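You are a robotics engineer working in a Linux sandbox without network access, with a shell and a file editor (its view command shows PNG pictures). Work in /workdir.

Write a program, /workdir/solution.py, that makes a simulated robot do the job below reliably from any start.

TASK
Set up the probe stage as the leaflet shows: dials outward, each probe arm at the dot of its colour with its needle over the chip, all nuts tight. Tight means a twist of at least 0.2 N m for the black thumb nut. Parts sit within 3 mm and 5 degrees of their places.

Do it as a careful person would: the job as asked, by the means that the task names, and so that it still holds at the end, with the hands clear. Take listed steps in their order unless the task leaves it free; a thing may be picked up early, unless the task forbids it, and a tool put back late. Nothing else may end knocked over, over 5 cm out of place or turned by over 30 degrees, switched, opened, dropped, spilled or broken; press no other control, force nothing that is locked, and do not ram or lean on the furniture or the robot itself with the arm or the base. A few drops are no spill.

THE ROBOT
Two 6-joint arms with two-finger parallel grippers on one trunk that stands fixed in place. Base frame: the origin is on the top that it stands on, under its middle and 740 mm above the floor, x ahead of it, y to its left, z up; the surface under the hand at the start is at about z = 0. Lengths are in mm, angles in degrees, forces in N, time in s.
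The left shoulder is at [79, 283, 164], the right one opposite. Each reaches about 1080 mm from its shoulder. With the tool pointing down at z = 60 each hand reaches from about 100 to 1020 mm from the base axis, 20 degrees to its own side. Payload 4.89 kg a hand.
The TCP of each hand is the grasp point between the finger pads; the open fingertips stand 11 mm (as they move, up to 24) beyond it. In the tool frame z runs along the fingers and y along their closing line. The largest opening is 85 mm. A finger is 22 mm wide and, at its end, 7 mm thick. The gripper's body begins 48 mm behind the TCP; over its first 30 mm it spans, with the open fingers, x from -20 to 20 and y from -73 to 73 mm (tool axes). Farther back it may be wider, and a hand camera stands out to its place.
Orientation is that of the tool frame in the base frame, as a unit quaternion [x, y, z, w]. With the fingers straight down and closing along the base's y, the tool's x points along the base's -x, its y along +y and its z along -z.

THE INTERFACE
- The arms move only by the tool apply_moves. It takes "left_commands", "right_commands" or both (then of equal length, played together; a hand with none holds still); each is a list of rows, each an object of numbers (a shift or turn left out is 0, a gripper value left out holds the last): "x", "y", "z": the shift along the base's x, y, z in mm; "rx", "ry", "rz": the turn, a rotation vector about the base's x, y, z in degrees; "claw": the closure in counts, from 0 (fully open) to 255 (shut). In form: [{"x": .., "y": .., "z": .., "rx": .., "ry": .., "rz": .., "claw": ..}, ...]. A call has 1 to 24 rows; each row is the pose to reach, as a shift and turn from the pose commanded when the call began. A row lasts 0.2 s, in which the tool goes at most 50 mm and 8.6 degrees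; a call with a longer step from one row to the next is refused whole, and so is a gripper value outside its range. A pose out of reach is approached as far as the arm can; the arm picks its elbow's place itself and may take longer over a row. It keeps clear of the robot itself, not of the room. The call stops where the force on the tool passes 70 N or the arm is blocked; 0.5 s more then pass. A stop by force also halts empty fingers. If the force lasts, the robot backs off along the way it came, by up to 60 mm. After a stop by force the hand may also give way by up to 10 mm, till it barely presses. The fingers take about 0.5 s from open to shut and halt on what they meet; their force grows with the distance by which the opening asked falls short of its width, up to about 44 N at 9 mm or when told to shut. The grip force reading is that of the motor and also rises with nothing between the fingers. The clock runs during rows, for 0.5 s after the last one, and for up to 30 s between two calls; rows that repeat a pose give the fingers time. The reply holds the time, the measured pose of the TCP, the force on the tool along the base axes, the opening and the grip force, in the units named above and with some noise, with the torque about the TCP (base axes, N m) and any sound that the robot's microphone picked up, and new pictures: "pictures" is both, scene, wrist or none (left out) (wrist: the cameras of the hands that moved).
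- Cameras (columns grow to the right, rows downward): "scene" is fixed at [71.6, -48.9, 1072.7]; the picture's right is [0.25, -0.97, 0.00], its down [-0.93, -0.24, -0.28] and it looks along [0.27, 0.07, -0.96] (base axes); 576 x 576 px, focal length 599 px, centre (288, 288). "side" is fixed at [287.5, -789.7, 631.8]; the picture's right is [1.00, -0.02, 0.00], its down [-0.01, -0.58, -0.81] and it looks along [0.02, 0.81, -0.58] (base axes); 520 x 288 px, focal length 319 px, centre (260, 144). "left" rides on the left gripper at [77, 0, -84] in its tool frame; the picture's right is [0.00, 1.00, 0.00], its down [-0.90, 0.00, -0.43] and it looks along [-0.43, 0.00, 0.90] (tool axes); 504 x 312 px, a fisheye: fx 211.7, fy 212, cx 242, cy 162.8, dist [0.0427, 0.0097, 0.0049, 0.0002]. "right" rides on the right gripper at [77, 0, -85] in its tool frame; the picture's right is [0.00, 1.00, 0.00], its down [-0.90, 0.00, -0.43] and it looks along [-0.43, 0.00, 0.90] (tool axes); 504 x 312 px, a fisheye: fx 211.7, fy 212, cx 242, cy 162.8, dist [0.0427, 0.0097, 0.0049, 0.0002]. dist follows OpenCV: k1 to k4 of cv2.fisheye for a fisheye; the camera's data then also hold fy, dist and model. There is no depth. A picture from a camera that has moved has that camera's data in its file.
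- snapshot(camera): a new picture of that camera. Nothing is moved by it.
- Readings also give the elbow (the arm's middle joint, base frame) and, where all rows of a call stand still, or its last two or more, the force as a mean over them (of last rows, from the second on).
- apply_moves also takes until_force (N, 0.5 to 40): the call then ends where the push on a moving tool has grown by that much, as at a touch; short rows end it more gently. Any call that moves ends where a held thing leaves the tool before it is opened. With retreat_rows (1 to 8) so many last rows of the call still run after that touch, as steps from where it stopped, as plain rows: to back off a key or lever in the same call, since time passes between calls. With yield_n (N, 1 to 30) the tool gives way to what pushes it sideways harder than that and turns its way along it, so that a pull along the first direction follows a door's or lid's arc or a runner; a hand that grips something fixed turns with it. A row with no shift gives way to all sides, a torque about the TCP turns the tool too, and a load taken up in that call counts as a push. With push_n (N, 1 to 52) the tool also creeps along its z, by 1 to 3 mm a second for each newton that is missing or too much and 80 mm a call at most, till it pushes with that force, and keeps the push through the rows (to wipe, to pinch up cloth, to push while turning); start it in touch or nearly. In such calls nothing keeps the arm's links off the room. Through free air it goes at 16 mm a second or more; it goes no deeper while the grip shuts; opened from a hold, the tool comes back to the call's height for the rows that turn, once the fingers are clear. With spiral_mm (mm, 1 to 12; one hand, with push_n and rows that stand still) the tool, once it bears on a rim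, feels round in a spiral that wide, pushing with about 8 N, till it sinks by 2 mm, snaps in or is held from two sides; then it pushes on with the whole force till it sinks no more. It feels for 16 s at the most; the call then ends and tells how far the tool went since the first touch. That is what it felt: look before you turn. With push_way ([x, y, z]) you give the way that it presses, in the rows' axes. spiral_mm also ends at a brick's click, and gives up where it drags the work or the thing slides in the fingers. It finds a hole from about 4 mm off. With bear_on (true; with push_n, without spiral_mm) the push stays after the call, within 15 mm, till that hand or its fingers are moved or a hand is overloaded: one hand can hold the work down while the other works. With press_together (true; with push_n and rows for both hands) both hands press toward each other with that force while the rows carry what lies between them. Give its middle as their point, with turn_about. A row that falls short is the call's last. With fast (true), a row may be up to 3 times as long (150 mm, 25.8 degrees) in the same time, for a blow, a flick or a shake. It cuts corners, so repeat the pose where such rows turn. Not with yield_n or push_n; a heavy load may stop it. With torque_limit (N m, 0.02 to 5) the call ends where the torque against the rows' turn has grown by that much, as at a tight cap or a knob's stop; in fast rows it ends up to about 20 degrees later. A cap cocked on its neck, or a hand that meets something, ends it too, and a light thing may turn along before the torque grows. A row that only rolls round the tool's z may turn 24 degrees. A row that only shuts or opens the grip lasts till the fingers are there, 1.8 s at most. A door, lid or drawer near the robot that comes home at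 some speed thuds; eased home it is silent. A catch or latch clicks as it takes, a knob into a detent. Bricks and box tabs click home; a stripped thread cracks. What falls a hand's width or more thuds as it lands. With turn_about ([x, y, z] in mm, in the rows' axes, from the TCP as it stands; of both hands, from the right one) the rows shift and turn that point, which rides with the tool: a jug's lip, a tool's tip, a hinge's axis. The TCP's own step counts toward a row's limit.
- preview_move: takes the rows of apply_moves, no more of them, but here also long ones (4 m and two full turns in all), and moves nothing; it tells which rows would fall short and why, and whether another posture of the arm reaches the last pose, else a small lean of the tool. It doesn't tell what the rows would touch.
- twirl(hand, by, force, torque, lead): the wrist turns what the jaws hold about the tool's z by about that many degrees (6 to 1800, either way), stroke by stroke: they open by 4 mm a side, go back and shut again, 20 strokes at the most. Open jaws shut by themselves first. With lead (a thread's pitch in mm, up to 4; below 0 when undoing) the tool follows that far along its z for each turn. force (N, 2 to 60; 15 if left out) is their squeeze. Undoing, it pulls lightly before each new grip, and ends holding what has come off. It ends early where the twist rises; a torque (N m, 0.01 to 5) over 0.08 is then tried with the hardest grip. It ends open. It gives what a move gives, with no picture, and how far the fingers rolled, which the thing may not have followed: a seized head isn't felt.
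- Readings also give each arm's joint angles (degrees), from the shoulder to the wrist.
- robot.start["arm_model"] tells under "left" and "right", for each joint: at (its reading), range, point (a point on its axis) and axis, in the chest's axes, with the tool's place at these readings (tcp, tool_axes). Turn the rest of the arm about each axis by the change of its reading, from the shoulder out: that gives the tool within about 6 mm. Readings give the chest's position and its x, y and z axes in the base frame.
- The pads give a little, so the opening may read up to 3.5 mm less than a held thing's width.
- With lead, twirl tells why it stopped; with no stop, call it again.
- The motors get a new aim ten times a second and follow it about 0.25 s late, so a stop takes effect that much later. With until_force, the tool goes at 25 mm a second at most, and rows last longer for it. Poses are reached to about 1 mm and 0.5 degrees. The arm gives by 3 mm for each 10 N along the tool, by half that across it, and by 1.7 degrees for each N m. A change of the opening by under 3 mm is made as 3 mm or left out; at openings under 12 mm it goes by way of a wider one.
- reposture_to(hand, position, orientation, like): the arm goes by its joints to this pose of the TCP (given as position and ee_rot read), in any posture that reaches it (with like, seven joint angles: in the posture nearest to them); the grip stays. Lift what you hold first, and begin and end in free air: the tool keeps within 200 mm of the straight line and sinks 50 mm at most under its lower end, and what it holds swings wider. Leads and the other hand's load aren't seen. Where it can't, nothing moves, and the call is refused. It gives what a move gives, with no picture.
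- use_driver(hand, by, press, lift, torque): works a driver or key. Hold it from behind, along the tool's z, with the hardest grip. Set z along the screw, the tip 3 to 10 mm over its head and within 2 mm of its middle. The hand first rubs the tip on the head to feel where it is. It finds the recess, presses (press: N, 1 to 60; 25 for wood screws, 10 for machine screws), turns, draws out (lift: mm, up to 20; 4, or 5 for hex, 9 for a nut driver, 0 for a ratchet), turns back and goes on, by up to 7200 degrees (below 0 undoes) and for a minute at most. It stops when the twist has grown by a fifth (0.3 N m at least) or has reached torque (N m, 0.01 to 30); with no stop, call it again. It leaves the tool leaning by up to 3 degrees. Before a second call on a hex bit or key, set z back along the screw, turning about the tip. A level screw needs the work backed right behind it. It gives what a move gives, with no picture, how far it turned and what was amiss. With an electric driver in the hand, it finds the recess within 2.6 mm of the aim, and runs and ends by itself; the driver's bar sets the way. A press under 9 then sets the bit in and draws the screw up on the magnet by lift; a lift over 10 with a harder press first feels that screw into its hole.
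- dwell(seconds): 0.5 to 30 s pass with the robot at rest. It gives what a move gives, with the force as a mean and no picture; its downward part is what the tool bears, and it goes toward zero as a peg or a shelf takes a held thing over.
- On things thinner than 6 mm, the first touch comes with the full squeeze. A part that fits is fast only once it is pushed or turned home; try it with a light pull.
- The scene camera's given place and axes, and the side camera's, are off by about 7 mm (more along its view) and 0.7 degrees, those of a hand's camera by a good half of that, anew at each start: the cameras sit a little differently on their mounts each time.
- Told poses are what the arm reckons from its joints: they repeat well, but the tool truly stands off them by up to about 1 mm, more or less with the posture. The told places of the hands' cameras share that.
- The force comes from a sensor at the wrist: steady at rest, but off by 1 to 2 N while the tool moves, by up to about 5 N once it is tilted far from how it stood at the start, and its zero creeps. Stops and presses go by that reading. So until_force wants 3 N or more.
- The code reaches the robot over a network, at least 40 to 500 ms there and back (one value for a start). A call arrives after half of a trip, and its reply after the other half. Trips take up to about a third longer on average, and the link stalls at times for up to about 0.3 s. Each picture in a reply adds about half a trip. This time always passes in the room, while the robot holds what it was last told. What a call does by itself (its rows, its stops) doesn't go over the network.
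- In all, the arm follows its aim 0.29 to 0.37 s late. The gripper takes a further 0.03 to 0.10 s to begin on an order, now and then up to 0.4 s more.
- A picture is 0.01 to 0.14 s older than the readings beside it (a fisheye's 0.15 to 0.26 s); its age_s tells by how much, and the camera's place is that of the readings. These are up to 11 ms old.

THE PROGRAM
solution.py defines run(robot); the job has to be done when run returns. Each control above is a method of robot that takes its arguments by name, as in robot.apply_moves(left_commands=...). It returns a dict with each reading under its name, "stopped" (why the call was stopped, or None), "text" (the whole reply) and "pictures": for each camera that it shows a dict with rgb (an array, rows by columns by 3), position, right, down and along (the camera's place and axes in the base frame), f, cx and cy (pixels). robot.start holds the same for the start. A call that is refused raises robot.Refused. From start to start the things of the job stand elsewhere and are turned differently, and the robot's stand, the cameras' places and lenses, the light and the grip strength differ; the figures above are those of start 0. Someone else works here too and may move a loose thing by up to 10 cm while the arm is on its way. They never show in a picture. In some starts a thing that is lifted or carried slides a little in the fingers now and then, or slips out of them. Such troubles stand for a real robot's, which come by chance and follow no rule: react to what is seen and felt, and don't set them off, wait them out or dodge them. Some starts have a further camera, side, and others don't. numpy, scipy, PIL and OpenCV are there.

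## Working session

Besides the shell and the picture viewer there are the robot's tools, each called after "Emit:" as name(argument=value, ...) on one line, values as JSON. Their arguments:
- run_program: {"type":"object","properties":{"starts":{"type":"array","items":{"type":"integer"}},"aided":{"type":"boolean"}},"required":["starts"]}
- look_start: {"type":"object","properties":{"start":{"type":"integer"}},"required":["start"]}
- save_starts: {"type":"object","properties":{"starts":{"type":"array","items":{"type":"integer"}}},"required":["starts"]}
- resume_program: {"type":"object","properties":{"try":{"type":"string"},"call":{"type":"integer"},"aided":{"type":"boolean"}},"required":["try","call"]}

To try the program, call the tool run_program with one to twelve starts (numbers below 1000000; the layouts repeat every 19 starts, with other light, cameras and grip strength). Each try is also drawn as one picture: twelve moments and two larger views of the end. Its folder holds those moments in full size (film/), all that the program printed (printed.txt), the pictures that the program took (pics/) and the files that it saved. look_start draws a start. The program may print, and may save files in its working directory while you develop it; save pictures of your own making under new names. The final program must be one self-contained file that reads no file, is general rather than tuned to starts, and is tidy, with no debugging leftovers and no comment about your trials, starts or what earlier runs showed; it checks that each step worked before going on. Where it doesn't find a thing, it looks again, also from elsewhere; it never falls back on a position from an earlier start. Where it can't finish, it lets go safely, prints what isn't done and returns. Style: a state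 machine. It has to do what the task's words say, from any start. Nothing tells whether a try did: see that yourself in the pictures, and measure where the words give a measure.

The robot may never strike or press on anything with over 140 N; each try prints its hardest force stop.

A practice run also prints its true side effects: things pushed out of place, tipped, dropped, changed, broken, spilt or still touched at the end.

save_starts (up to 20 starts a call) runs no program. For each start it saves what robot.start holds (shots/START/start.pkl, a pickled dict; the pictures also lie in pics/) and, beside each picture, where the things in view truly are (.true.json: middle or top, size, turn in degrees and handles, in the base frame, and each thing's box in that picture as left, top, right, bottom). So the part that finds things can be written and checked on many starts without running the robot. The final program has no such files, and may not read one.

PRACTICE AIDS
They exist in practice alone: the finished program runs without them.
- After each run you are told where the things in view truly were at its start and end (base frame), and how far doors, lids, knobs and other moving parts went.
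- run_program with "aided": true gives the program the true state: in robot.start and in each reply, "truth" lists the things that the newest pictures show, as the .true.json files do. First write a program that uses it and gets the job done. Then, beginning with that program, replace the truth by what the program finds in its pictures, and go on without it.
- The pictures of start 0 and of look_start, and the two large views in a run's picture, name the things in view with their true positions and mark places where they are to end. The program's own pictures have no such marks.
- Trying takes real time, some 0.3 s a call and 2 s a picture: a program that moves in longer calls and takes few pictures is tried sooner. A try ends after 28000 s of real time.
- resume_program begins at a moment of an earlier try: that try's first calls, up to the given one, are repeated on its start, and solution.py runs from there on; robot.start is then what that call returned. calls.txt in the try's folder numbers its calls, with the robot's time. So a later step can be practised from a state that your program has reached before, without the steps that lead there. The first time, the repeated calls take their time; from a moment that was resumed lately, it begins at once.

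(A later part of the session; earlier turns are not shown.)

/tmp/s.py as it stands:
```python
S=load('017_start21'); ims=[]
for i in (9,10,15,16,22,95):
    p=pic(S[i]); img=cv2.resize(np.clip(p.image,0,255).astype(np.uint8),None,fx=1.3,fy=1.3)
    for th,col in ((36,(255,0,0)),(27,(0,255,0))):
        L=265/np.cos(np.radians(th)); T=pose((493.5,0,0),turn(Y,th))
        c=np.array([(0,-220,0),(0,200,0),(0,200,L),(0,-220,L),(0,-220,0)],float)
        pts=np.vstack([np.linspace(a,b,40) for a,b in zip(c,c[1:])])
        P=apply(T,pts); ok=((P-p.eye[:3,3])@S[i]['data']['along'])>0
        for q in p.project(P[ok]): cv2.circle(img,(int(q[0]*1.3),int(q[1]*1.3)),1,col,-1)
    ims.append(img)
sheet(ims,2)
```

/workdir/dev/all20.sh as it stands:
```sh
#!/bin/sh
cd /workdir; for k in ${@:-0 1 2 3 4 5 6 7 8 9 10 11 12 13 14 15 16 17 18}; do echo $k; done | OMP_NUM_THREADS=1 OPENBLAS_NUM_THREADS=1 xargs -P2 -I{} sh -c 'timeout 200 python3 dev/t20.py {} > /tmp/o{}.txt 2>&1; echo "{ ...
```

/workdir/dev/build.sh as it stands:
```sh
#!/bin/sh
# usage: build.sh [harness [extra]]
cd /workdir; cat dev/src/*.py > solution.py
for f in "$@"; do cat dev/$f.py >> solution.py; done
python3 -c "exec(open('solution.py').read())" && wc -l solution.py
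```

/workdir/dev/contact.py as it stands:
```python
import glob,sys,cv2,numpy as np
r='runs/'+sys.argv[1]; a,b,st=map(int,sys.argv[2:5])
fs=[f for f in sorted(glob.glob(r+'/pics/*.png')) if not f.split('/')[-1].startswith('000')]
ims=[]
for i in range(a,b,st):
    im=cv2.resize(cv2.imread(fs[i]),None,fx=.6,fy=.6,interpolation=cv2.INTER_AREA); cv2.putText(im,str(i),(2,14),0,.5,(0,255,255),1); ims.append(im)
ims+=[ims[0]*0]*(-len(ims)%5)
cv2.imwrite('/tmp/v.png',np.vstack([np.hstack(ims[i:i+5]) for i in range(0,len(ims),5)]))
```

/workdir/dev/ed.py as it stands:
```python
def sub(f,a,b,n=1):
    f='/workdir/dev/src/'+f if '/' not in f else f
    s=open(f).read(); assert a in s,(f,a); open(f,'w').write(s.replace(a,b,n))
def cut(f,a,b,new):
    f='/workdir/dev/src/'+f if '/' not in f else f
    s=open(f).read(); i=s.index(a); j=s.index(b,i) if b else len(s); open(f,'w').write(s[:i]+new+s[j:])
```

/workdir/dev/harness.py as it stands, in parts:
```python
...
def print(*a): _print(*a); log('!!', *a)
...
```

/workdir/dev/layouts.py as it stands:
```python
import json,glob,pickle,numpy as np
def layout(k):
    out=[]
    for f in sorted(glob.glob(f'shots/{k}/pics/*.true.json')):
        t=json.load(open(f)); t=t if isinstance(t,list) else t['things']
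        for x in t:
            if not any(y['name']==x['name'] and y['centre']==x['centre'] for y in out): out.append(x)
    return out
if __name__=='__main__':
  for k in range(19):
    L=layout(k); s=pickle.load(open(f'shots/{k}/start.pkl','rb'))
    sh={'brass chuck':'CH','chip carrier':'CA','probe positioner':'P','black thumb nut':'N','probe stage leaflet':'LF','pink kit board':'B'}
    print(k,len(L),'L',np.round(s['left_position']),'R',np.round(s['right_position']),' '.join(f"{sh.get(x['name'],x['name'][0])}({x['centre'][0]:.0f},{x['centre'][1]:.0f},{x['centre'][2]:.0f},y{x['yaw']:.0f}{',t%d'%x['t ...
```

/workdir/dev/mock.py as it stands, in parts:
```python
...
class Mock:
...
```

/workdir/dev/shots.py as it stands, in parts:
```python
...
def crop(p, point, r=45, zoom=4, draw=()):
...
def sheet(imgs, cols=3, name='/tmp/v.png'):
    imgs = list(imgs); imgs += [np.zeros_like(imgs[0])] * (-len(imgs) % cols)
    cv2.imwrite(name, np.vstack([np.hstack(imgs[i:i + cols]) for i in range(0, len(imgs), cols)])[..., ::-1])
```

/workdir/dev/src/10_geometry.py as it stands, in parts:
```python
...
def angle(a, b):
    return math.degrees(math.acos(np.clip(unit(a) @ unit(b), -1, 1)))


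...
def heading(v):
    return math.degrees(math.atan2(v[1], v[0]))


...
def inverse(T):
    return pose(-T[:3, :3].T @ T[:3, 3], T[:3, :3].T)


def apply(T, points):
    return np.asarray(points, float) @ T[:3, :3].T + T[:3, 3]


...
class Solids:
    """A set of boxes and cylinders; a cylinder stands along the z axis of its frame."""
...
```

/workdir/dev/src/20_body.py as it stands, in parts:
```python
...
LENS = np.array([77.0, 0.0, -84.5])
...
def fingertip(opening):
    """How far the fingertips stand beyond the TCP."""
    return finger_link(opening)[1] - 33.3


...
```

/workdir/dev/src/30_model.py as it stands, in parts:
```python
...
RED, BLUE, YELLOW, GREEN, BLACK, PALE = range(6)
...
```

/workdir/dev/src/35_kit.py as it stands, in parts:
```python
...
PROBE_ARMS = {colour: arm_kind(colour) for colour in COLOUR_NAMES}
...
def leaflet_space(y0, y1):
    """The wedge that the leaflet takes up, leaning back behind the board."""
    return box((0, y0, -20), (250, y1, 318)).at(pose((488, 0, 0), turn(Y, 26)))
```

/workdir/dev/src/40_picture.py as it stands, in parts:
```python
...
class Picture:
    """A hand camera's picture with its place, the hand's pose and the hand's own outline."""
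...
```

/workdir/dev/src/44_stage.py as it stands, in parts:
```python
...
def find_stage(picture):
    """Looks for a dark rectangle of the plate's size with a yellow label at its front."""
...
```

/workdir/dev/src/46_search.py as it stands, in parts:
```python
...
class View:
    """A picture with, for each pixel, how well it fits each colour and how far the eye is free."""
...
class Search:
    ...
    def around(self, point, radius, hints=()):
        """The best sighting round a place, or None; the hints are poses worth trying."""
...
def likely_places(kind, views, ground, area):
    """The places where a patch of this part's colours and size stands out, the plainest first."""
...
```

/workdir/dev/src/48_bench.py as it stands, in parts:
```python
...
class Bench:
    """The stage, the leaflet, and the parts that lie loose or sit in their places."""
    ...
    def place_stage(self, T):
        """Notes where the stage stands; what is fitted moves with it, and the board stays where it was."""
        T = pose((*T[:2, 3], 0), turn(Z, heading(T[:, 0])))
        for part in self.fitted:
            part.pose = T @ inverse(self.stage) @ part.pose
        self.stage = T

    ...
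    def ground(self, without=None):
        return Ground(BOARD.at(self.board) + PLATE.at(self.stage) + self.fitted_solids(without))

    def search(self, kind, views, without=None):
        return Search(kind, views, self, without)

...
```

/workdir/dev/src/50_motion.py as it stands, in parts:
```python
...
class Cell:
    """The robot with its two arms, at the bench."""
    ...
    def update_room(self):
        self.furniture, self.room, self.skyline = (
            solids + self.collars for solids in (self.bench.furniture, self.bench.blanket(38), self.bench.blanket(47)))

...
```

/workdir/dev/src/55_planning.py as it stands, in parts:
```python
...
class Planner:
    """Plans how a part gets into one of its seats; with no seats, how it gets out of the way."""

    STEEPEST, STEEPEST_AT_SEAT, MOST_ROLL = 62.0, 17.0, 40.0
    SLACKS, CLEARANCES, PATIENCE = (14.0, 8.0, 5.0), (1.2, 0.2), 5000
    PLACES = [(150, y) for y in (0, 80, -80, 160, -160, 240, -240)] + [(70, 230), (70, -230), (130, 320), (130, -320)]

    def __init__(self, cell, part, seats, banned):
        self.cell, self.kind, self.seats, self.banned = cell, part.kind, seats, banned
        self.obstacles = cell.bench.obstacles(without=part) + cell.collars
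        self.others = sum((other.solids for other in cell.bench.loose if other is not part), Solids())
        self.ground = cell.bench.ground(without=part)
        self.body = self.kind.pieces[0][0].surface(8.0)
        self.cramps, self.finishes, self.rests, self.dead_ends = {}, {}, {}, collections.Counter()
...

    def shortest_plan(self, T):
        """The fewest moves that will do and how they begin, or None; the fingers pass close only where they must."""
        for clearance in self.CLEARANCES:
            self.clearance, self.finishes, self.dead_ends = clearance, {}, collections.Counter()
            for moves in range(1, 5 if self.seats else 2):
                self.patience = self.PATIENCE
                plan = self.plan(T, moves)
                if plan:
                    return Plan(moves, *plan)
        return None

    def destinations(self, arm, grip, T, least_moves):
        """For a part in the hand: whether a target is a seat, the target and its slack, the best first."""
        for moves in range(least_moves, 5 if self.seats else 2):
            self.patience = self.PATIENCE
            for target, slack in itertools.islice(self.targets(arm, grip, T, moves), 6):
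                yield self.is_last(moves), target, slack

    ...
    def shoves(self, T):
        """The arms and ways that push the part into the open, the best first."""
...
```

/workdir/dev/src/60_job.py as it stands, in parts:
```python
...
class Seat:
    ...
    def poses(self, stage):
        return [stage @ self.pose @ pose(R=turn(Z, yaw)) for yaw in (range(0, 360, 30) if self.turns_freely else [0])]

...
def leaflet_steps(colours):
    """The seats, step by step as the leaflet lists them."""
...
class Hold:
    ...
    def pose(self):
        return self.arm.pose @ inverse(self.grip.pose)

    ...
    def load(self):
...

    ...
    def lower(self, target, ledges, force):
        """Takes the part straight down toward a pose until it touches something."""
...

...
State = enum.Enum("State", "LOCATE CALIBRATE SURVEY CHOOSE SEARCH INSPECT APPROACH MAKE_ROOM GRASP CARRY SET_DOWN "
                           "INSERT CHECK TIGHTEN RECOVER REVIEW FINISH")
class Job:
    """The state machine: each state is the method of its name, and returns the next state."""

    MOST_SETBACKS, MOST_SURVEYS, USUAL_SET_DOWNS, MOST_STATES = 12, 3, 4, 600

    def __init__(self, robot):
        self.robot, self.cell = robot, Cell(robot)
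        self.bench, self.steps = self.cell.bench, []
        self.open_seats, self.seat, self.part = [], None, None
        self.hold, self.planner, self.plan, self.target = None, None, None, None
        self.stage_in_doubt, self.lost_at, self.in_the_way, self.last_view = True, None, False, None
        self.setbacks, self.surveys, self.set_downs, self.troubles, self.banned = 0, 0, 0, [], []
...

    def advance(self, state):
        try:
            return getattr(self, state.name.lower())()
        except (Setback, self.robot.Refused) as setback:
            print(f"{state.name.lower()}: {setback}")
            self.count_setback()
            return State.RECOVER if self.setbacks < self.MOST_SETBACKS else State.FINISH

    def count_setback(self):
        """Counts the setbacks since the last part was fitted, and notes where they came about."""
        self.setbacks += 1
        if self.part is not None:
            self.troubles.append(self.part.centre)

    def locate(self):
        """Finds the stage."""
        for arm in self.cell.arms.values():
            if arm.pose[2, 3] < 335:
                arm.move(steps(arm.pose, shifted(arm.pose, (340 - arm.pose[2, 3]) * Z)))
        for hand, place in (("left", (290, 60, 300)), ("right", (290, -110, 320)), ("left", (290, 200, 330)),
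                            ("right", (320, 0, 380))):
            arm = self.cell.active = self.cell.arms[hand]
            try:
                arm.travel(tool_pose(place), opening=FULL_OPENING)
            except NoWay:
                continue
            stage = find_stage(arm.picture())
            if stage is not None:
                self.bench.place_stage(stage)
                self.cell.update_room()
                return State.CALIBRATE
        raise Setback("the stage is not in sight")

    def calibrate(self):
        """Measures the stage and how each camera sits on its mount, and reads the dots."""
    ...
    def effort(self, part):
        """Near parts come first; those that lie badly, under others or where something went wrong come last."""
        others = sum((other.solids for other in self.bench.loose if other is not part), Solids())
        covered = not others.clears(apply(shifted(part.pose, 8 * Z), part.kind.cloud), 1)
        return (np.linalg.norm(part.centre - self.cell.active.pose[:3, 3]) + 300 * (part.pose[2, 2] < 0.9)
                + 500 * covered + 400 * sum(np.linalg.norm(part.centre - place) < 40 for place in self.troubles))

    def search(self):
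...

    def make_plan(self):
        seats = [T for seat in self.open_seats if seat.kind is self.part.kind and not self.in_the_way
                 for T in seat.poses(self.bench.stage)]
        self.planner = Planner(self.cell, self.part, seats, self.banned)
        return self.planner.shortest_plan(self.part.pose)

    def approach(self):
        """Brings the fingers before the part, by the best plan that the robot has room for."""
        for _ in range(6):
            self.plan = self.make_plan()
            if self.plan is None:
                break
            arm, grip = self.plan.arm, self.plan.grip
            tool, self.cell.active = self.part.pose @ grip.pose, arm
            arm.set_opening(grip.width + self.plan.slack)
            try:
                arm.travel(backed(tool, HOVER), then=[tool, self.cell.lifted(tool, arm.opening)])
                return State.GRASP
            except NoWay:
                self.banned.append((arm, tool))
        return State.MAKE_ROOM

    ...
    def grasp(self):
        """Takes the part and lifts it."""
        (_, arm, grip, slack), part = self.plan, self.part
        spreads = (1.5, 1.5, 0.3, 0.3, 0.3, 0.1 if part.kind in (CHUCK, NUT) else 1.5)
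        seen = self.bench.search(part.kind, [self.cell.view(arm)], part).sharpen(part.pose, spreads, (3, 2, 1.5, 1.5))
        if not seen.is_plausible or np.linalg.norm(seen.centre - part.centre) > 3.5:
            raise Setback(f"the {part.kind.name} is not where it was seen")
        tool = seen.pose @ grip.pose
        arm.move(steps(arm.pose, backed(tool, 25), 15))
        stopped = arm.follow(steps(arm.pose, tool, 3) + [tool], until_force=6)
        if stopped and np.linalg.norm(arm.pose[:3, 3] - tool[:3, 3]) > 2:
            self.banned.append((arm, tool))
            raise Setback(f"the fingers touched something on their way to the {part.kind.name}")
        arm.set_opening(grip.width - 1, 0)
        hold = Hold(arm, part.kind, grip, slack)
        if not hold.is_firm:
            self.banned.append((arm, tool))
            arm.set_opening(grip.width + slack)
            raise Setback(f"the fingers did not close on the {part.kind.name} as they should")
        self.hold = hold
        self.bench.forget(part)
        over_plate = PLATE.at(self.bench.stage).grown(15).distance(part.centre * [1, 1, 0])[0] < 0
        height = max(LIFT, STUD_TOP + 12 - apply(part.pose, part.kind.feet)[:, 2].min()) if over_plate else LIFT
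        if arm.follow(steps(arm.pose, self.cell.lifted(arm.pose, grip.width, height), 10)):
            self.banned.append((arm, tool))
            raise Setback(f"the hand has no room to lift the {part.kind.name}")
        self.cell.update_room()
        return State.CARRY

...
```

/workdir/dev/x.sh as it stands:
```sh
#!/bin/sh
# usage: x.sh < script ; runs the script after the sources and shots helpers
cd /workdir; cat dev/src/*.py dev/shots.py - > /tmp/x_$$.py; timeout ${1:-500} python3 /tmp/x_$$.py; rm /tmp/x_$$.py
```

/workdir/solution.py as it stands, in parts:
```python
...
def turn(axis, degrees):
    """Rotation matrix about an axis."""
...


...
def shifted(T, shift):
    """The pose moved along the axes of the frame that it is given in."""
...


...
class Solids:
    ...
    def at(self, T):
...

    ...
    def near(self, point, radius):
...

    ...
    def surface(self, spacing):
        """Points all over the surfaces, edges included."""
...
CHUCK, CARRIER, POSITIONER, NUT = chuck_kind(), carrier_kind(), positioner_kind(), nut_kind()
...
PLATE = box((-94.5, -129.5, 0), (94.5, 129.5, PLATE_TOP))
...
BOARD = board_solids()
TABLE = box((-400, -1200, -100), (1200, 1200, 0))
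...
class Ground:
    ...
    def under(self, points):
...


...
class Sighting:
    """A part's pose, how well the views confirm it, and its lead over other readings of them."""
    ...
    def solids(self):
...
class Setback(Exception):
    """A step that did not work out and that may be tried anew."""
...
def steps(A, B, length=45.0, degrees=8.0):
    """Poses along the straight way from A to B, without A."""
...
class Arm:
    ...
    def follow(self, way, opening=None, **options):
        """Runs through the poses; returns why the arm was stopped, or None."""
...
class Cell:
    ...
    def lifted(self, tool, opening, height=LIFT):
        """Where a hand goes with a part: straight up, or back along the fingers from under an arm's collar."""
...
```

```bash
cd /workdir; cat dev/src/20_body.py | sed -n 1,50p; sed -n 40,110p dev/src/30_model.py; sed -n 1,60p dev/src/40_picture.py
```

```text
# --------------------------------------------------------------------------------------
# The robot's own body
# --------------------------------------------------------------------------------------

HANDS = ("left", "right")
OTHER = {"left": "right", "right": "left"}
SIDE = {"left": 1.0, "right": -1.0}
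FULL_OPENING = 85.2
LENS = np.array([77.0, 0.0, -84.5])
FINGERS_DOWN = np.diag([-1.0, 1.0, -1.0])

MAST = (cylinder((-3, 0, 0), (-3, 0, 50), 50) + cylinder((-3, 0, 50), (-3, 0, 82), 36)
        + box((-122, -29, 78), (73, 29, 97)) + cylinder((0, 0, 95), (-210, 0, 1000), 22))


def tool_pose(position, yaw=0.0, pitch=0.0):
    """Fingers down; at yaw 0 the camera looks ahead, and a positive pitch raises its gaze."""
    return pose(position, turn(Z, yaw) @ turn(Y, -pitch) @ FINGERS_DOWN)


def finger_link(opening):
    """The inner link of a finger as (y, z) in the tool frame."""
    y = (opening - FULL_OPENING) / 2 + 37.0
    return y, math.sqrt(57.5 ** 2 - y ** 2)


def fingertip(opening):
    """How far the fingertips stand beyond the TCP."""
    return finger_link(opening)[1] - 33.3


def pads(opening):
    tip, inner = fingertip(opening), opening / 2
    return (box((-11, inner, tip - 37.5), (11, inner + 7.5, tip))
            + box((-11, -inner, tip - 37.5), (11, -inner - 7.5, tip)))


def linkage(opening):
    """All of the gripper but its pads and camera, in the tool frame."""
    y, z = finger_link(opening)
    swing = math.atan2(37, 44) - math.atan2(y, z)
    crank = (30.6 + 31.7 * math.cos(swing - 0.12), -83.5 + 31.7 * math.sin(swing - 0.12))
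    solids = cylinder((0, 0, -142), (0, 0, -86), 38) + box((-29, -40, -90), (29, 40, -66))
    for s in (1, -1):
        inner, outer = (0, s * (13.2 + y), z - 77.5), (0, s * (31.2 + y), z - 84.0)
        solids += bar((0, s * 13.2, -77.5), inner, 39, 12)
        solids += bar((0, s * crank[0], crank[1]), outer, 27, 12)
        solids += bar(outer, (0, s * (opening / 2 + 5), z - 56), 16, 7)
        for joint, half in ((inner, 19.5), (outer, 13.5), ((0, s * crank[0], crank[1]), 13.5)):
            solids += cylinder(joint - half * X, joint + half * X, 6.5)
def moved_edges(edges, T):
    return np.hstack([apply(T, edges[:, :3]), edges[:, 3:6] @ T[:3, :3].T, edges[:, 6:9] @ T[:3, :3].T,
                      edges[:, 9:]])


class Model:
    """A rigid thing: its solids, its sharp edges and its round sides (a, b, radius, dark)."""

    def __init__(self, solids, edges, barrels=()):
        self.solids, self.edges, self.barrels = solids, np.vstack(edges), barrels
        self.core = solids.grown(-0.12)

    def outline(self, eye):
        """The edge pieces that an eye in the model's frame sees."""
        edges = [self.edges]
        for a, b, radius, dark in self.barrels:
            a, b = np.array(a, float), np.array(b, float)
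            side = unit(np.cross(b - a, eye - a))
            edges += [line(a + s * radius * side, b + s * radius * side, -dark * s * side) for s in (1, -1)]
        edges = np.vstack(edges)
        return np.split(edges[~self.core.hide(edges[:, :3], eye)], (3, 6, 9), axis=1)


class Kind(Model):
    """A kind of loose part.

    pieces: its solids, each with a colour and the weight of that colour as evidence
    ups: its axes that may point up at rest, the upright one first
    twins: turns about its centre after which it looks much the same
    patch: its colours, height and half width as seen from above
    flanks: where to grip it, as the pose of a zone with the closing line along y, and its half sizes
    """

    SIGHTS = unit(np.column_stack([np.cos(np.arange(160) * 2.39996), np.sin(np.arange(160) * 2.39996),
                                   np.tan(np.arcsin(np.linspace(-0.994, 0.994, 160)))]))
    SAMPLES = 72

    def __init__(self, name, pieces, edges, barrels, *, centre, ups, twins, patch, flanks, is_round=False, needle=None):
        super().__init__(sum((solids for solids, _, _ in pieces), Solids()), edges, barrels)
        self.name, self.pieces, self.patch, self.flanks = name, pieces, patch, flanks
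        self.is_round, self.needle = is_round, needle
        self.centre, self.ups = np.array(centre, float), np.array(ups, float)
        self.twins = [pose(self.centre - R @ self.centre, R) for R in twins]
        self.cloud = self.solids.surface(4.0)
        corners = self.solids.surface(9.0)
        self.feet = corners[self.solids.distance(corners + 0.5 * unit(corners - self.centre)) > 0]

    def skin(self):
        """For each line of sight: evenly weighted points, their normals and colours, and the whole weight."""
        points, normals, colours = [], [], []
        for solids, colour, weight in self.pieces:
            p, n = solids.facets(4.0 / weight)
            bare = self.solids.distance(p + 0.05 * n) > 0
            points += list(p[bare])
            normals += list(n[bare])
            colours += [colour] * bare.sum()
        points, normals, picks, weights = np.array(points), np.array(normals), [], []
        for sight in self.SIGHTS:
            seen = ~self.solids.hide(points + 0.1 * normals, self.centre + 300 * sight)
            shares = np.cumsum(np.maximum(normals @ sight, 0) * seen)
            picks.append(np.searchsorted(shares, (np.arange(self.SAMPLES) + 0.5) / self.SAMPLES * shares[-1]))
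            weights.append(shares[-1])
        return ((points - self.centre).astype(np.float32)[picks], normals.astype(np.float32)[picks],
                np.array(colours)[picks], np.array(weights) / max(weights))


# --------------------------------------------------------------------------------------
# Pictures, and fitting the edges of a model to them
# --------------------------------------------------------------------------------------

class Picture:
    """A hand camera's picture with its place, the hand's pose and the hand's own outline."""

    FIELD = 1.08

    def __init__(self, data, tool, opening, mount, spheres):
        u, _, vt = np.linalg.svd(np.column_stack([data["right"], data["down"], data["along"]]))
        self.told = pose(data["position"], u @ vt)
        self.eye = nudged(self.told, mount)
        self.tool, self.spheres = tool, spheres
        self.hand = (pads(opening) + linkage(opening)).at(tool)
        self.focal = np.array([data["f"], data["fy"]], float)
        self.centre = np.array([data["cx"], data["cy"]], float)
        self.distortion = np.array(data["dist"], float)
        self.image = cv2.GaussianBlur(np.asarray(data["rgb"], np.float32), (0, 0), 0.6)
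        self.size = np.array(self.image.shape[1::-1])

    def bend(self, theta):
        k, t = self.distortion, theta * theta
        return theta * (1 + t * (k[0] + t * (k[1] + t * (k[2] + t * k[3]))))

    def pixels(self, local):
        """Pixels of points that are given in the camera's frame."""
        r = np.hypot(local[..., 0], local[..., 1]) + 1e-9
        scale = self.bend(np.arctan2(r, local[..., 2])) / r
        return local[..., :2] * scale[..., None] * self.focal + self.centre

    def project(self, points):
        return self.pixels(apply(inverse(self.eye), points))

    def rays(self, pixels):
        flat = (np.asarray(pixels, float) - self.centre) / self.focal
        r = np.linalg.norm(flat, axis=-1, keepdims=True) + 1e-9
        table = np.linspace(0, 1.5, 300)
        theta = np.interp(r, self.bend(table), table)
        return np.concatenate([flat / r * np.sin(theta), np.cos(theta)], axis=-1) @ self.eye[:3, :3].T

    def inside(self, pixels, margin=4):
        return (np.all((pixels > margin) & (pixels < self.size - 1 - margin), axis=-1)
                & (np.linalg.norm((pixels - self.centre) / self.focal, axis=-1) < self.FIELD))

    def shows(self, points, solids=MAST, margin=12):
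        """Tells for each point whether it is in the picture with none of the robot before it."""
        eye = self.eye[:3, 3]
        return (self.inside(self.project(points), margin) & ~(self.hand + solids).hide(points, eye)
                & (sphere_depths(self.spheres, eye, unit(points - eye)) > np.linalg.norm(points - eye, axis=1)))

    def sample(self, pixels, layer=None):
        layer = self.image if layer is None else layer
        flat = pixels.reshape(-1, 2).astype(np.float32)
        rows = np.concatenate([flat, np.zeros((1024 - len(flat) % 1024, 2), np.float32)]).reshape(-1, 1024, 2)
        values = cv2.remap(layer, rows, None, cv2.INTER_LINEAR, borderMode=cv2.BORDER_REPLICATE)
        return values.reshape(-1, *layer.shape[2:])[:len(flat)].reshape(pixels.shape[:-1] + layer.shape[2:])


class Edges:
```

```bash
cd /workdir; cat > dev/plainpics.py <<'EOF'
import json
def plain_pic(f, mount=np.zeros(6), opening=85.0):
    d=json.load(open(f[:-4]+'.json')); d['rgb']=cv2.imread(f)[...,::-1]
    cam=pose(d['position'],np.column_stack([d['right'],d['down'],d['along']]))
    rel=pose(LENS,np.column_stack([[0,1,0],[-.903,0,-.429],[-.429,0,.903]]))
    return Picture(d,cam@inverse(rel),opening,mount,np.array([[0,0,-999,1.]]))
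def plain_run(run):
    fs=[f for f in sorted(glob.glob('/workdir/runs/%s/pics/*.png'%run)) if not f.split('/')[-1].startswith('000')]
    stage=find_stage(plain_pic(fs[0])); mounts={}
    for group in (fs[1:5],fs[5:9]):
        m,stage,sup=calibrate([plain_pic(f) for f in group],stage,Solids()); mounts[group[0][:-4].split('_')[-1]]=m
    b=Bench(); b.place_stage(stage); b.board=b.stage
    return b,lambda i,opening=85.0: plain_pic(fs[i],mounts[fs[i][:-4].split('_')[-1]],opening)
EOF
cat dev/mock.py dev/plainpics.py - <<'EOF' | sh dev/x.sh 500
b,P=plain_run('023_start7611'); print(b.stage[:3,3])
kind=PROBE_ARMS[RED]; cell=Cell(Mock(11)); cell.bench=b; b.leaflet=leaflet_space(-130,350); cell.update_room()
seats=[T for s in leaflet_steps([RED,YELLOW,GREEN,BLUE])[3] if s.kind is kind for T in s.poses(b.stage)]
ims=[]; out=[]
for ids in ([114,115],[114,115,116],[117,118,119],[120,121,122],[123,124,125]):
    views=[View(P(i),b) for i in ids]; place=likely_places(kind,views,b.ground(),(150,350,-250,-50))[0]
    f=b.search(kind,views).around(place,14); b.loose=[f]
    print(ids,f.pose[:3,3],f.pose[2,:3],heading(f.pose[:,0]),'sup %.2f lead %.0f'%(f.support,f.lead)); out.append(f.pose)
    ims.append(crop(views[0].picture,f.centre,60,3,[(kind,f.pose,(255,255,0))]))
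    for cl in (1.2,0.2,-0.6,-1.2):
        Planner.CLEARANCES=(cl,); t=time.time(); r=Planner(cell,f,seats,[]).shortest_plan(f.pose)
        print('   ',cl,r and (r.moves,r.arm.hand,r.slack,apply(r.grip.pose,(0,0,fingertip(12))),angle((f.pose@r.grip.pose)[:3,2],-Z)),'%.0f s'%(time.time()-t))
pickle.dump((b.stage,out),open('/tmp/red.pkl','wb'))
sheet(ims)
EOF
```

```text
[273.29  89.89   0.  ]
[114, 115] [ 242.79 -146.99   13.01] [ 0.02 -0.56  0.83] -32.08971067213167 sup 0.64 lead 83
    1.2 None 0 s
    0.2 None 0 s
    -0.6 (1, 'right', 5.0, array([17.21,  0.  ,  6.8 ]), 36.5154364886436) 0 s
    -1.2 (1, 'right', 5.0, array([17. ,  0. ,  3.7]), 34.29453770796088) 0 s
[114, 115, 116] [ 243.11 -147.05   12.85] [ 0.02 -0.55  0.84] -32.007490452907675 sup 0.65 lead 72
    1.2 None 0 s
    0.2 None 0 s
    -0.6 (1, 'right', 5.0, array([17. ,  0. ,  4.9]), 33.1695537043969) 0 s
    -1.2 (1, 'right', 5.0, array([17. ,  0. ,  3.7]), 33.1695537043969) 0 s
[117, 118, 119] [ 240.88 -150.06   16.24] [ 0.03 -0.94  0.33] -30.88569203386607 sup 0.55 lead 116
    1.2 (3, 'right', 14.0, array([-4.1 , -3.64,  6.  ]), 36.3309954569177) 0 s
    0.2 (3, 'right', 14.0, array([-6.83, -4.83,  6.  ]), 49.44046575291519) 0 s
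    -0.6 (3, 'right', 14.0, array([-5.98, -3.98,  6.  ]), 49.44046575291519) 0 s
    -1.2 (3, 'right', 14.0, array([-5.13, -3.13,  6.  ]), 49.44046575291519) 0 s
[120, 121, 122] [ 242.15 -147.57   13.06] [ 0.04 -0.56  0.83] -31.209839059491078 sup 0.59 lead 115
    1.2 None 0 s
    0.2 None 0 s
    -0.6 (1, 'right', 5.0, array([17. ,  0. ,  4.9]), 34.18460152973588) 0 s
    -1.2 (1, 'right', 5.0, array([17. ,  0. ,  3.7]), 34.18460152973588) 0 s
[123, 124, 125] [ 243.08 -139.36   19.96] [ 0. -0. -1.] -1.9993278554870735 sup 0.71 lead 94
    1.2 (3, 'right', 14.0, array([-11.01,   0.  ,   0.8 ]), 60.00431693537939) 0 s
    0.2 (3, 'right', 14.0, array([-8.93,  0.  ,  2.  ]), 60.00431693537939) 0 s
    -0.6 (3, 'right', 14.0, array([-7.89,  0.  ,  2.6 ]), 60.00431693537939) 0 s
    -1.2 (3, 'right', 14.0, array([-7.89,  0.  ,  2.6 ]), 60.00431693537939) 0 s
```

View /tmp/v.png

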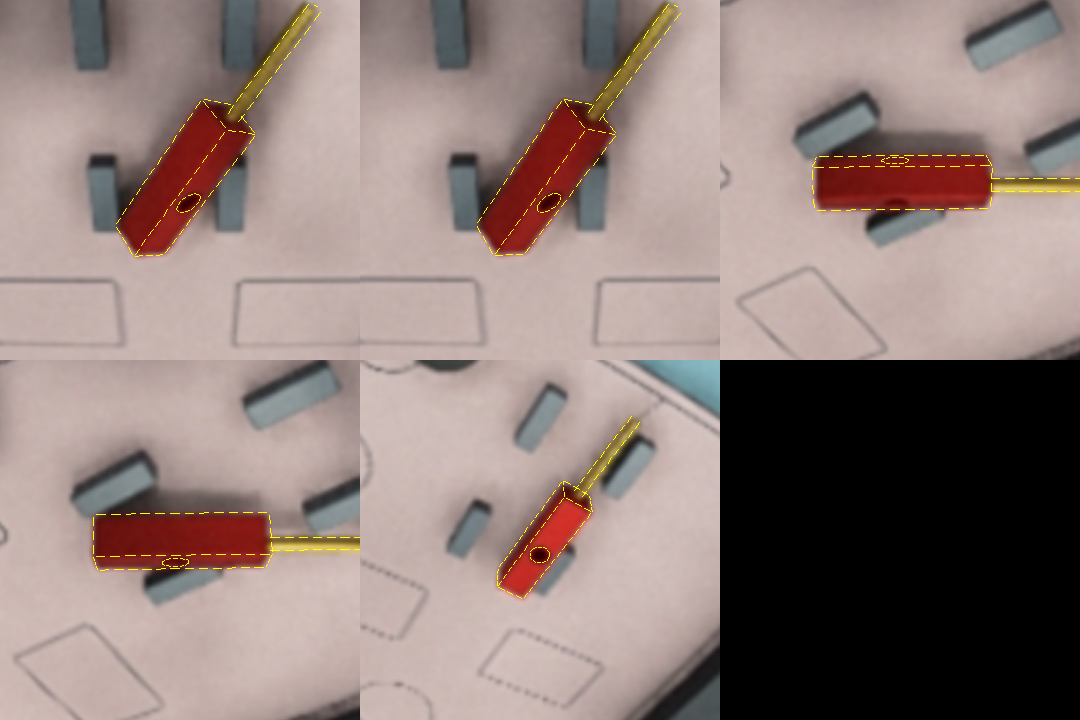

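```bash
cd /workdir; cp solution.py dev/final_023.py; cat > /tmp/e.py <<'EOF'
exec(open('/workdir/dev/ed.py').read())
sub('55_planning.py', "    SLACKS, CLEARANCES, PATIENCE = (14.0, 8.0, 5.0), (1.2, 0.2), 5000\n", "    SLACKS, CLEARANCES, GRAZING, PATIENCE = (14.0, 8.0, 5.0), (1.2, 0.2), (-0.6, -1.2), 5000\n")
sub('55_planning.py', "    def shortest_plan(self, T):", "    def shortest_plan(self, T, clearances=CLEARANCES):")
sub('55_planning.py', "        for clearance in self.CLEARANCES:", "        for clearance in clearances:")
cut('60_job.py', "    def make_plan(self):", "    def approach(self):", '''    def make_plan(self):
        """A plan toward a seat; for a part that stays wedged, one that only frees it and may graze what is near."""
        seats = [T for seat in self.open_seats if seat.kind is self.part.kind and not self.in_the_way
                 for T in seat.poses(self.bench.stage)]
        self.planner = Planner(self.cell, self.part, seats, self.banned)
        plan = self.planner.shortest_plan(self.part.pose)
        if plan is None and self.troubles_at(self.part) > 1:
            rescuer = Planner(self.cell, self.part, [], self.banned)
            plan = rescuer.shortest_plan(self.part.pose, Planner.CLEARANCES + Planner.GRAZING)
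            self.planner = rescuer if plan else self.planner
        return plan

''')
sub('60_job.py', """                + 500 * covered + 400 * sum(np.linalg.norm(part.centre - place) < 40 for place in self.troubles))
""", """                + 500 * covered + 400 * self.troubles_at(part))
""")
sub('60_job.py', """    def locate(self):""", """    def troubles_at(self, part):
        return sum(np.linalg.norm(part.centre - place) < 40 for place in self.troubles)

    def locate(self):""")
cut('60_job.py', "        if arm.follow(steps(arm.pose, self.cell.lifted(arm.pose, grip.width, height), 10)):", "        self.cell.update_room()\n        return State.CARRY", """        stopped = arm.follow(steps(arm.pose, self.cell.lifted(arm.pose, grip.width, height), 10))
        if stopped:
            self.banned += [(arm, tool)] if hold.is_firm else []
            raise Setback(stopped)
""")
EOF
python3 /tmp/e.py; cat dev/mock.py - > /tmp/s.py <<'EOF'
import collections
rng=np.random.default_rng(1)
cell=Cell(Mock(0)); b=cell.bench; b.place_stage(pose((273,-10,0))); b.board=b.stage; b.leaflet=leaflet_space(-250,230); cell.update_room()
board=BOARD.at(b.board)+TABLE+PLATE.at(b.stage); steps_=leaflet_steps([RED,YELLOW,GREEN,BLUE])
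for kind,n in ((PROBE_ARMS[RED],70),(NUT,30),(POSITIONER,15),(CARRIER,15)):
    seats=[T for st in steps_ for s in st if s.kind is kind for T in s.poses(b.stage)]; tally=collections.Counter(); t0=time.time()
    cloud=kind.solids.surface(1.5)
    while sum(tally.values())<n:
        xy=np.array([rng.uniform(180,270),rng.choice([-1,1])*rng.uniform(205,270)-10])
        def drop(x):
            R=turn(Z,x[2])@turn(Y,x[3])@turn(X,x[4]); T=pose(np.r_[x[:2],0]-R@kind.centre,R); p=apply(T,cloud)
            return shifted(T,(ground.under(p)-p[:,2]).max()*Z)
        ground=b.ground(); x=np.r_[xy,rng.uniform(0,360),rng.normal(0,10),rng.uniform(0,360)]; h=apply(drop(x),kind.centre)[2]
        for i in range(150):
            y=x+rng.normal(0,1,5)*[.15,.15,.3,3,4]; g=apply(drop(y),kind.centre)[2]
            if g<h-.02: x,h=y,g
        T=drop(x); part=Sighting(kind,T); b.loose=[part]
        pl=Planner(cell,part,seats,[]); r='plan' if pl.shortest_plan(T) else None
        if not r:
            r='shove ' if next(pl.shoves(T),None) else ''
            r+='graze' if Planner(cell,part,[],[]).shortest_plan(T,Planner.CLEARANCES+Planner.GRAZING) else ''
            if not r: print('  none',part.centre,T[2,:3],heading(T[:,0]))
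        tally[r or 'none']+=1
    print(kind.name,dict(tally),'%.0f s'%(time.time()-t0),flush=True)
EOF
sh dev/x.sh 560 < /tmp/s.py
```

```text
red probe arm {'plan': 67, 'shove ': 3} 14 s
thumb nut {'plan': 30} 5 s
positioner {'plan': 14, 'shove ': 1} 4 s
chip carrier {'plan': 15} 3 s
```

```bash
cd /workdir; cat dev/mock.py - <<'EOF' | sh dev/x.sh 200
stage,out=pickle.load(open('/tmp/red.pkl','rb'))
job=Job(Mock(11)); b=job.bench; b.place_stage(stage); b.board=b.stage; b.leaflet=leaflet_space(-130,350); job.cell.update_room()
job.steps=leaflet_steps([RED,YELLOW,GREEN,BLUE]); job.open_seats=list(job.steps[3])
for T in (out[0],out[1],out[3]):
    job.part=Sighting(PROBE_ARMS[RED],T); b.loose=[job.part]; job.troubles=[]
    a=job.make_plan(); job.troubles=[job.part.centre]*2; p=job.make_plan()
    print(a, p and (p.moves,p.arm.hand,p.slack,job.planner.clearance,apply(p.grip.pose,(0,0,fingertip(12)))), p and [(s,t[:3,3],t[2,:3]) for s,t,_ in itertools.islice(job.planner.destinations(p.arm,p.grip,T,1),1)])
EOF
timeout 350 sh dev/all20.sh 2>&1 | cut -c1-200
```

```text
None (1, 'right', 5.0, -0.6, array([17.21,  0.  ,  6.8 ])) [(False, array([ 343.18, -141.67,    8.  ]), array([0., 0., 1.]))]
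None (1, 'right', 5.0, -0.6, array([17. ,  0. ,  4.9])) [(False, array([ 343.18, -141.67,    8.  ]), array([0., 0., 1.]))]
None (1, 'right', 5.0, -0.6, array([17. ,  0. ,  4.9])) [(False, array([ 343.18, -141.67,    8.  ]), array([0., 0., 1.]))]
1:  1 sim 872 s, real 18 s, 153 pictures; previews refused 2
0:  1 sim 880 s, real 19 s, 158 pictures; previews refused 2
3:  1 sim 787 s, real 15 s, 143 pictures; previews refused 2
2:  1 sim 874 s, real 21 s, 158 pictures; previews refused 3
4:  1 sim 816 s, real 17 s, 143 pictures; previews refused 2
5:  1 sim 772 s, real 17 s, 143 pictures; previews refused 2
6:  1 sim 861 s, real 17 s, 153 pictures; previews refused 0
8:  1 sim 966 s, real 19 s, 168 pictures; previews refused 2
9:  1 sim 809 s, real 15 s, 148 pictures; previews refused 2
10:  1 sim 927 s, real 19 s, 163 pictures; previews refused 2
11:  1 sim 859 s, real 20 s, 158 pictures; previews refused 0
12:  1 sim 894 s, real 19 s, 158 pictures; previews refused 2
13:  1 sim 797 s, real 18 s, 143 pictures; previews refused 2
14:  1 sim 828 s, real 20 s, 143 pictures; previews refused 14
7:  previews refused 0
16:  1 sim 839 s, real 20 s, 148 pictures; previews refused 2
17:  1 sim 769 s, real 18 s, 143 pictures; previews refused 2
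18:  1 sim 799 s, real 20 s, 143 pictures; previews refused 2
```

```bash
cd /workdir; pkill -f t20.py; tail -12 /tmp/mock7.txt | cut -c1-160; python3 dev/contact.py 023_start7617 28 53 1
```

```text
2421.6      apply r 12 {'until_force': 5} [ 179.1 -452.1   33.9] F [0. 0. 0.] o 0.0  
2425.8      apply r 17 {'until_force': 10} [ 145.1 -511.    25.9] F [0. 0. 0.] o 0.0  
2427.6 SEARCH thumb nut #338
2434.4    missing {}
2434.4 INSPECT thumb nut #340
2442.2    seen in [340, 341] [ 161.3 -470.5    6.8] yaw -71.0 tilt 38.0 sup 0.70 share 1.00 lead inf 
2442.2 APPROACH thumb nut #342
2442.2 MAKE_ROOM thumb nut #342
2443.2      apply r 1 {} [ 211.6 -536.7   99.3] F [0. 0. 0.] o 0.0  
2454.4      apply r 12 {'until_force': 5} [ 179.1 -452.1   33.9] F [0. 0. 0.] o 0.0  
2458.6      apply r 17 {'until_force': 10} [ 145.1 -511.    25.9] F [0. 0. 0.] o 0.0  
2460.4 SEARCH thumb nut #342
```

View /tmp/v.png

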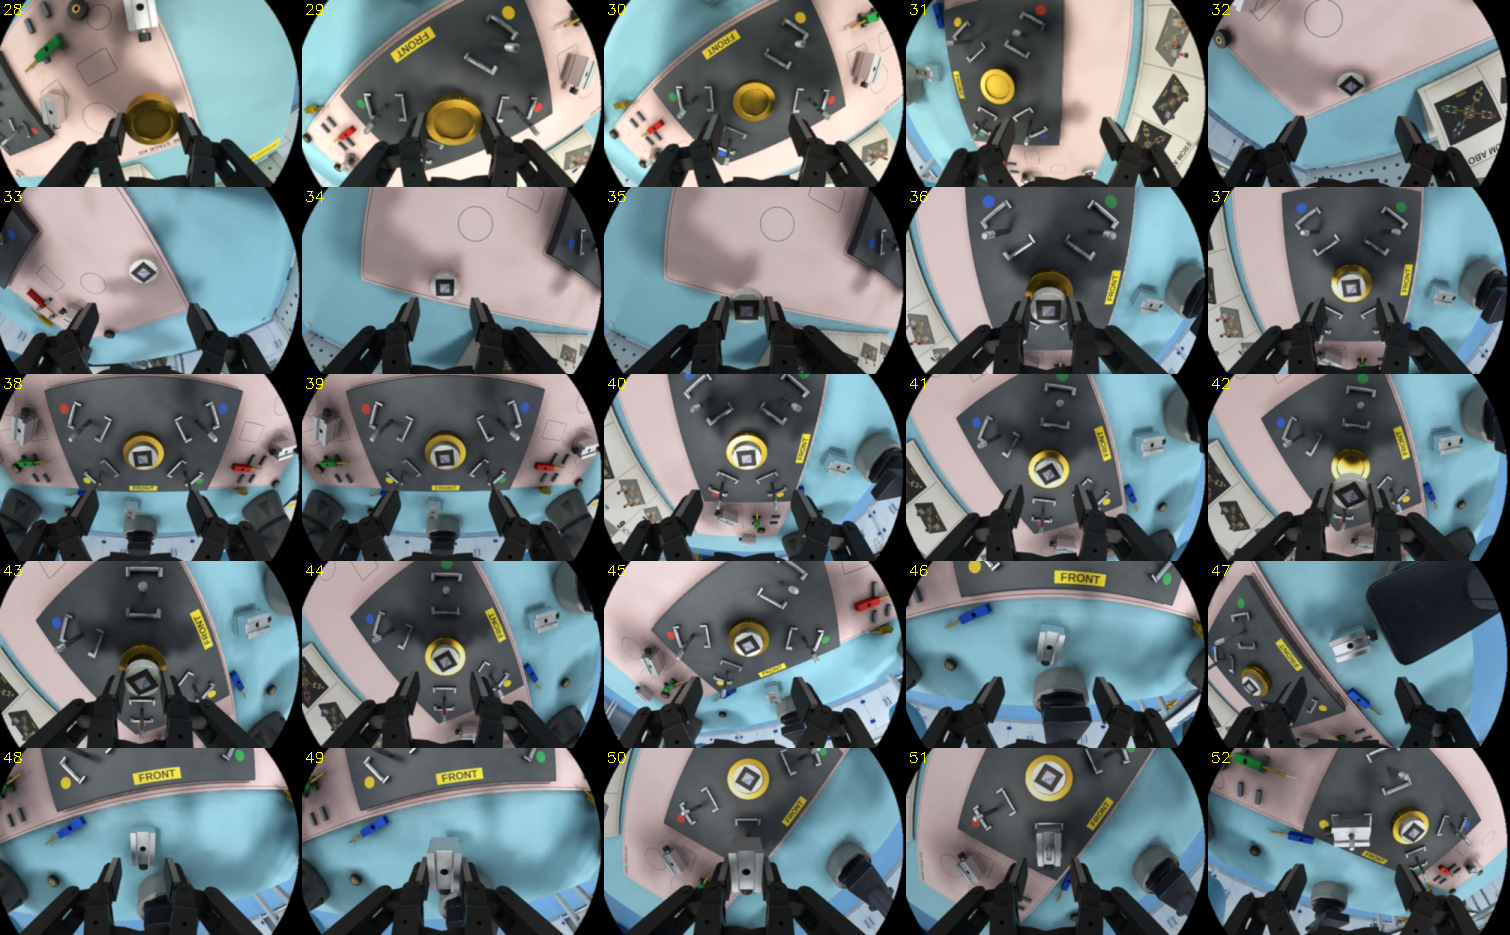

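```bash
cd /workdir; cat > /tmp/e.py <<'EOF'
exec(open('/workdir/dev/ed.py').read())
cut('60_job.py', "    def advance(self, state):", "    def count_setback(self):", '''    def advance(self, state):
        try:
            following = getattr(self, state.name.lower())()
        except (Setback, self.robot.Refused) as setback:
            print(f"{state.name.lower()}: {setback}")
            self.count_setback()
            following = State.RECOVER
        return following if self.setbacks < self.MOST_SETBACKS else State.FINISH

''')
sub('60_job.py', "MOST_STATES = 12, 3, 4, 600", "MOST_STATES = 16, 3, 4, 600")
EOF
python3 /tmp/e.py; timeout 400 sh dev/all20.sh 0 7 14 15 2>&1 | cut -c1-250; sh dev/build.sh; awk 'length>120' solution.py | wc -l; sed -n 1,16p solution.py; grep -n -i "truth\|pickle\|open(\|trial\|start [0-9]\|debug\|TODO" solution.py; diff dev/final_023.py solution.py
```

```text
0:  1 sim 880 s, real 17 s, 158 pictures; previews refused 2
14:  1 sim 828 s, real 16 s, 143 pictures; previews refused 14
7:  1 Not done: the thumb nut at the blue dot; 1 sim 1190 s, real 56 s, 186 pictures; previews refused 0
15:  1 Not done: the yellow probe arm at the yellow dot, the thumb nut at the red dot, the thu; 1 sim 942 s, real 30 s, 149 pictures; previews refused 0
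2523 solution.py
0
"""Sets up the probe stage: chuck, chip carrier, positioners, probe arms and thumb nuts."""

import collections
import enum
import functools
import heapq
import itertools
import math

import cv2
import numpy as np
from scipy import ndimage
from scipy.spatial.transform import Rotation

# --------------------------------------------------------------------------------------
# Geometry: poses are 4 x 4 matrices, lengths are in mm and angles in degrees
1103:            trial = self.settle(nudged(middle, step) @ inverse(middle) @ sighting.pose, self.LOOSE, (3, 2.5, 2, 1.5))
1104:            sighting = max(sighting, trial, key=lambda s: s.merit)
1684c1684
<     SLACKS, CLEARANCES, PATIENCE = (14.0, 8.0, 5.0), (1.2, 0.2), 5000
---
>     SLACKS, CLEARANCES, GRAZING, PATIENCE = (14.0, 8.0, 5.0), (1.2, 0.2), (-0.6, -1.2), 5000
1833c1833
<     def shortest_plan(self, T):
---
>     def shortest_plan(self, T, clearances=CLEARANCES):
1835c1835
<         for clearance in self.CLEARANCES:
---
>         for clearance in clearances:
2036c2036
<     MOST_SETBACKS, MOST_SURVEYS, USUAL_SET_DOWNS, MOST_STATES = 12, 3, 4, 600
---
>     MOST_SETBACKS, MOST_SURVEYS, USUAL_SET_DOWNS, MOST_STATES = 16, 3, 4, 600
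2058c2058
<             return getattr(self, state.name.lower())()
---
>             following = getattr(self, state.name.lower())()
2062c2062,2063
<             return State.RECOVER if self.setbacks < self.MOST_SETBACKS else State.FINISH
---
>             following = State.RECOVER
>         return following if self.setbacks < self.MOST_SETBACKS else State.FINISH
2069a2071,2073
>     def troubles_at(self, part):
>         return sum(np.linalg.norm(part.centre - place) < 40 for place in self.troubles)
> 
2173c2177
<                 + 500 * covered + 400 * sum(np.linalg.norm(part.centre - place) < 40 for place in self.troubles))
---
>                 + 500 * covered + 400 * self.troubles_at(part))
2224a2229
>         """A plan toward a seat; for a part that stays wedged, one that only frees it and may graze what is near."""
2228c2233,2238
<         return self.planner.shortest_plan(self.part.pose)
---
>         plan = self.planner.shortest_plan(self.part.pose)
>         if plan is None and self.troubles_at(self.part) > 1:
>             rescuer = Planner(self.cell, self.part, [], self.banned)
>             plan = rescuer.shortest_plan(self.part.pose, Planner.CLEARANCES + Planner.GRAZING)
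>             self.planner = rescuer if plan else self.planner
>         return plan
2305,2307c2315,2318
<         if arm.follow(steps(arm.pose, self.cell.lifted(arm.pose, grip.width, height), 10)):
<             self.banned.append((arm, tool))
<             raise Setback(f"the hand has no room to lift the {part.kind.name}")
---
>         stopped = arm.follow(steps(arm.pose, self.cell.lifted(arm.pose, grip.width, height), 10))
>         if stopped:
>             self.banned += [(arm, tool)] if hold.is_firm else []
>             raise Setback(stopped)
```

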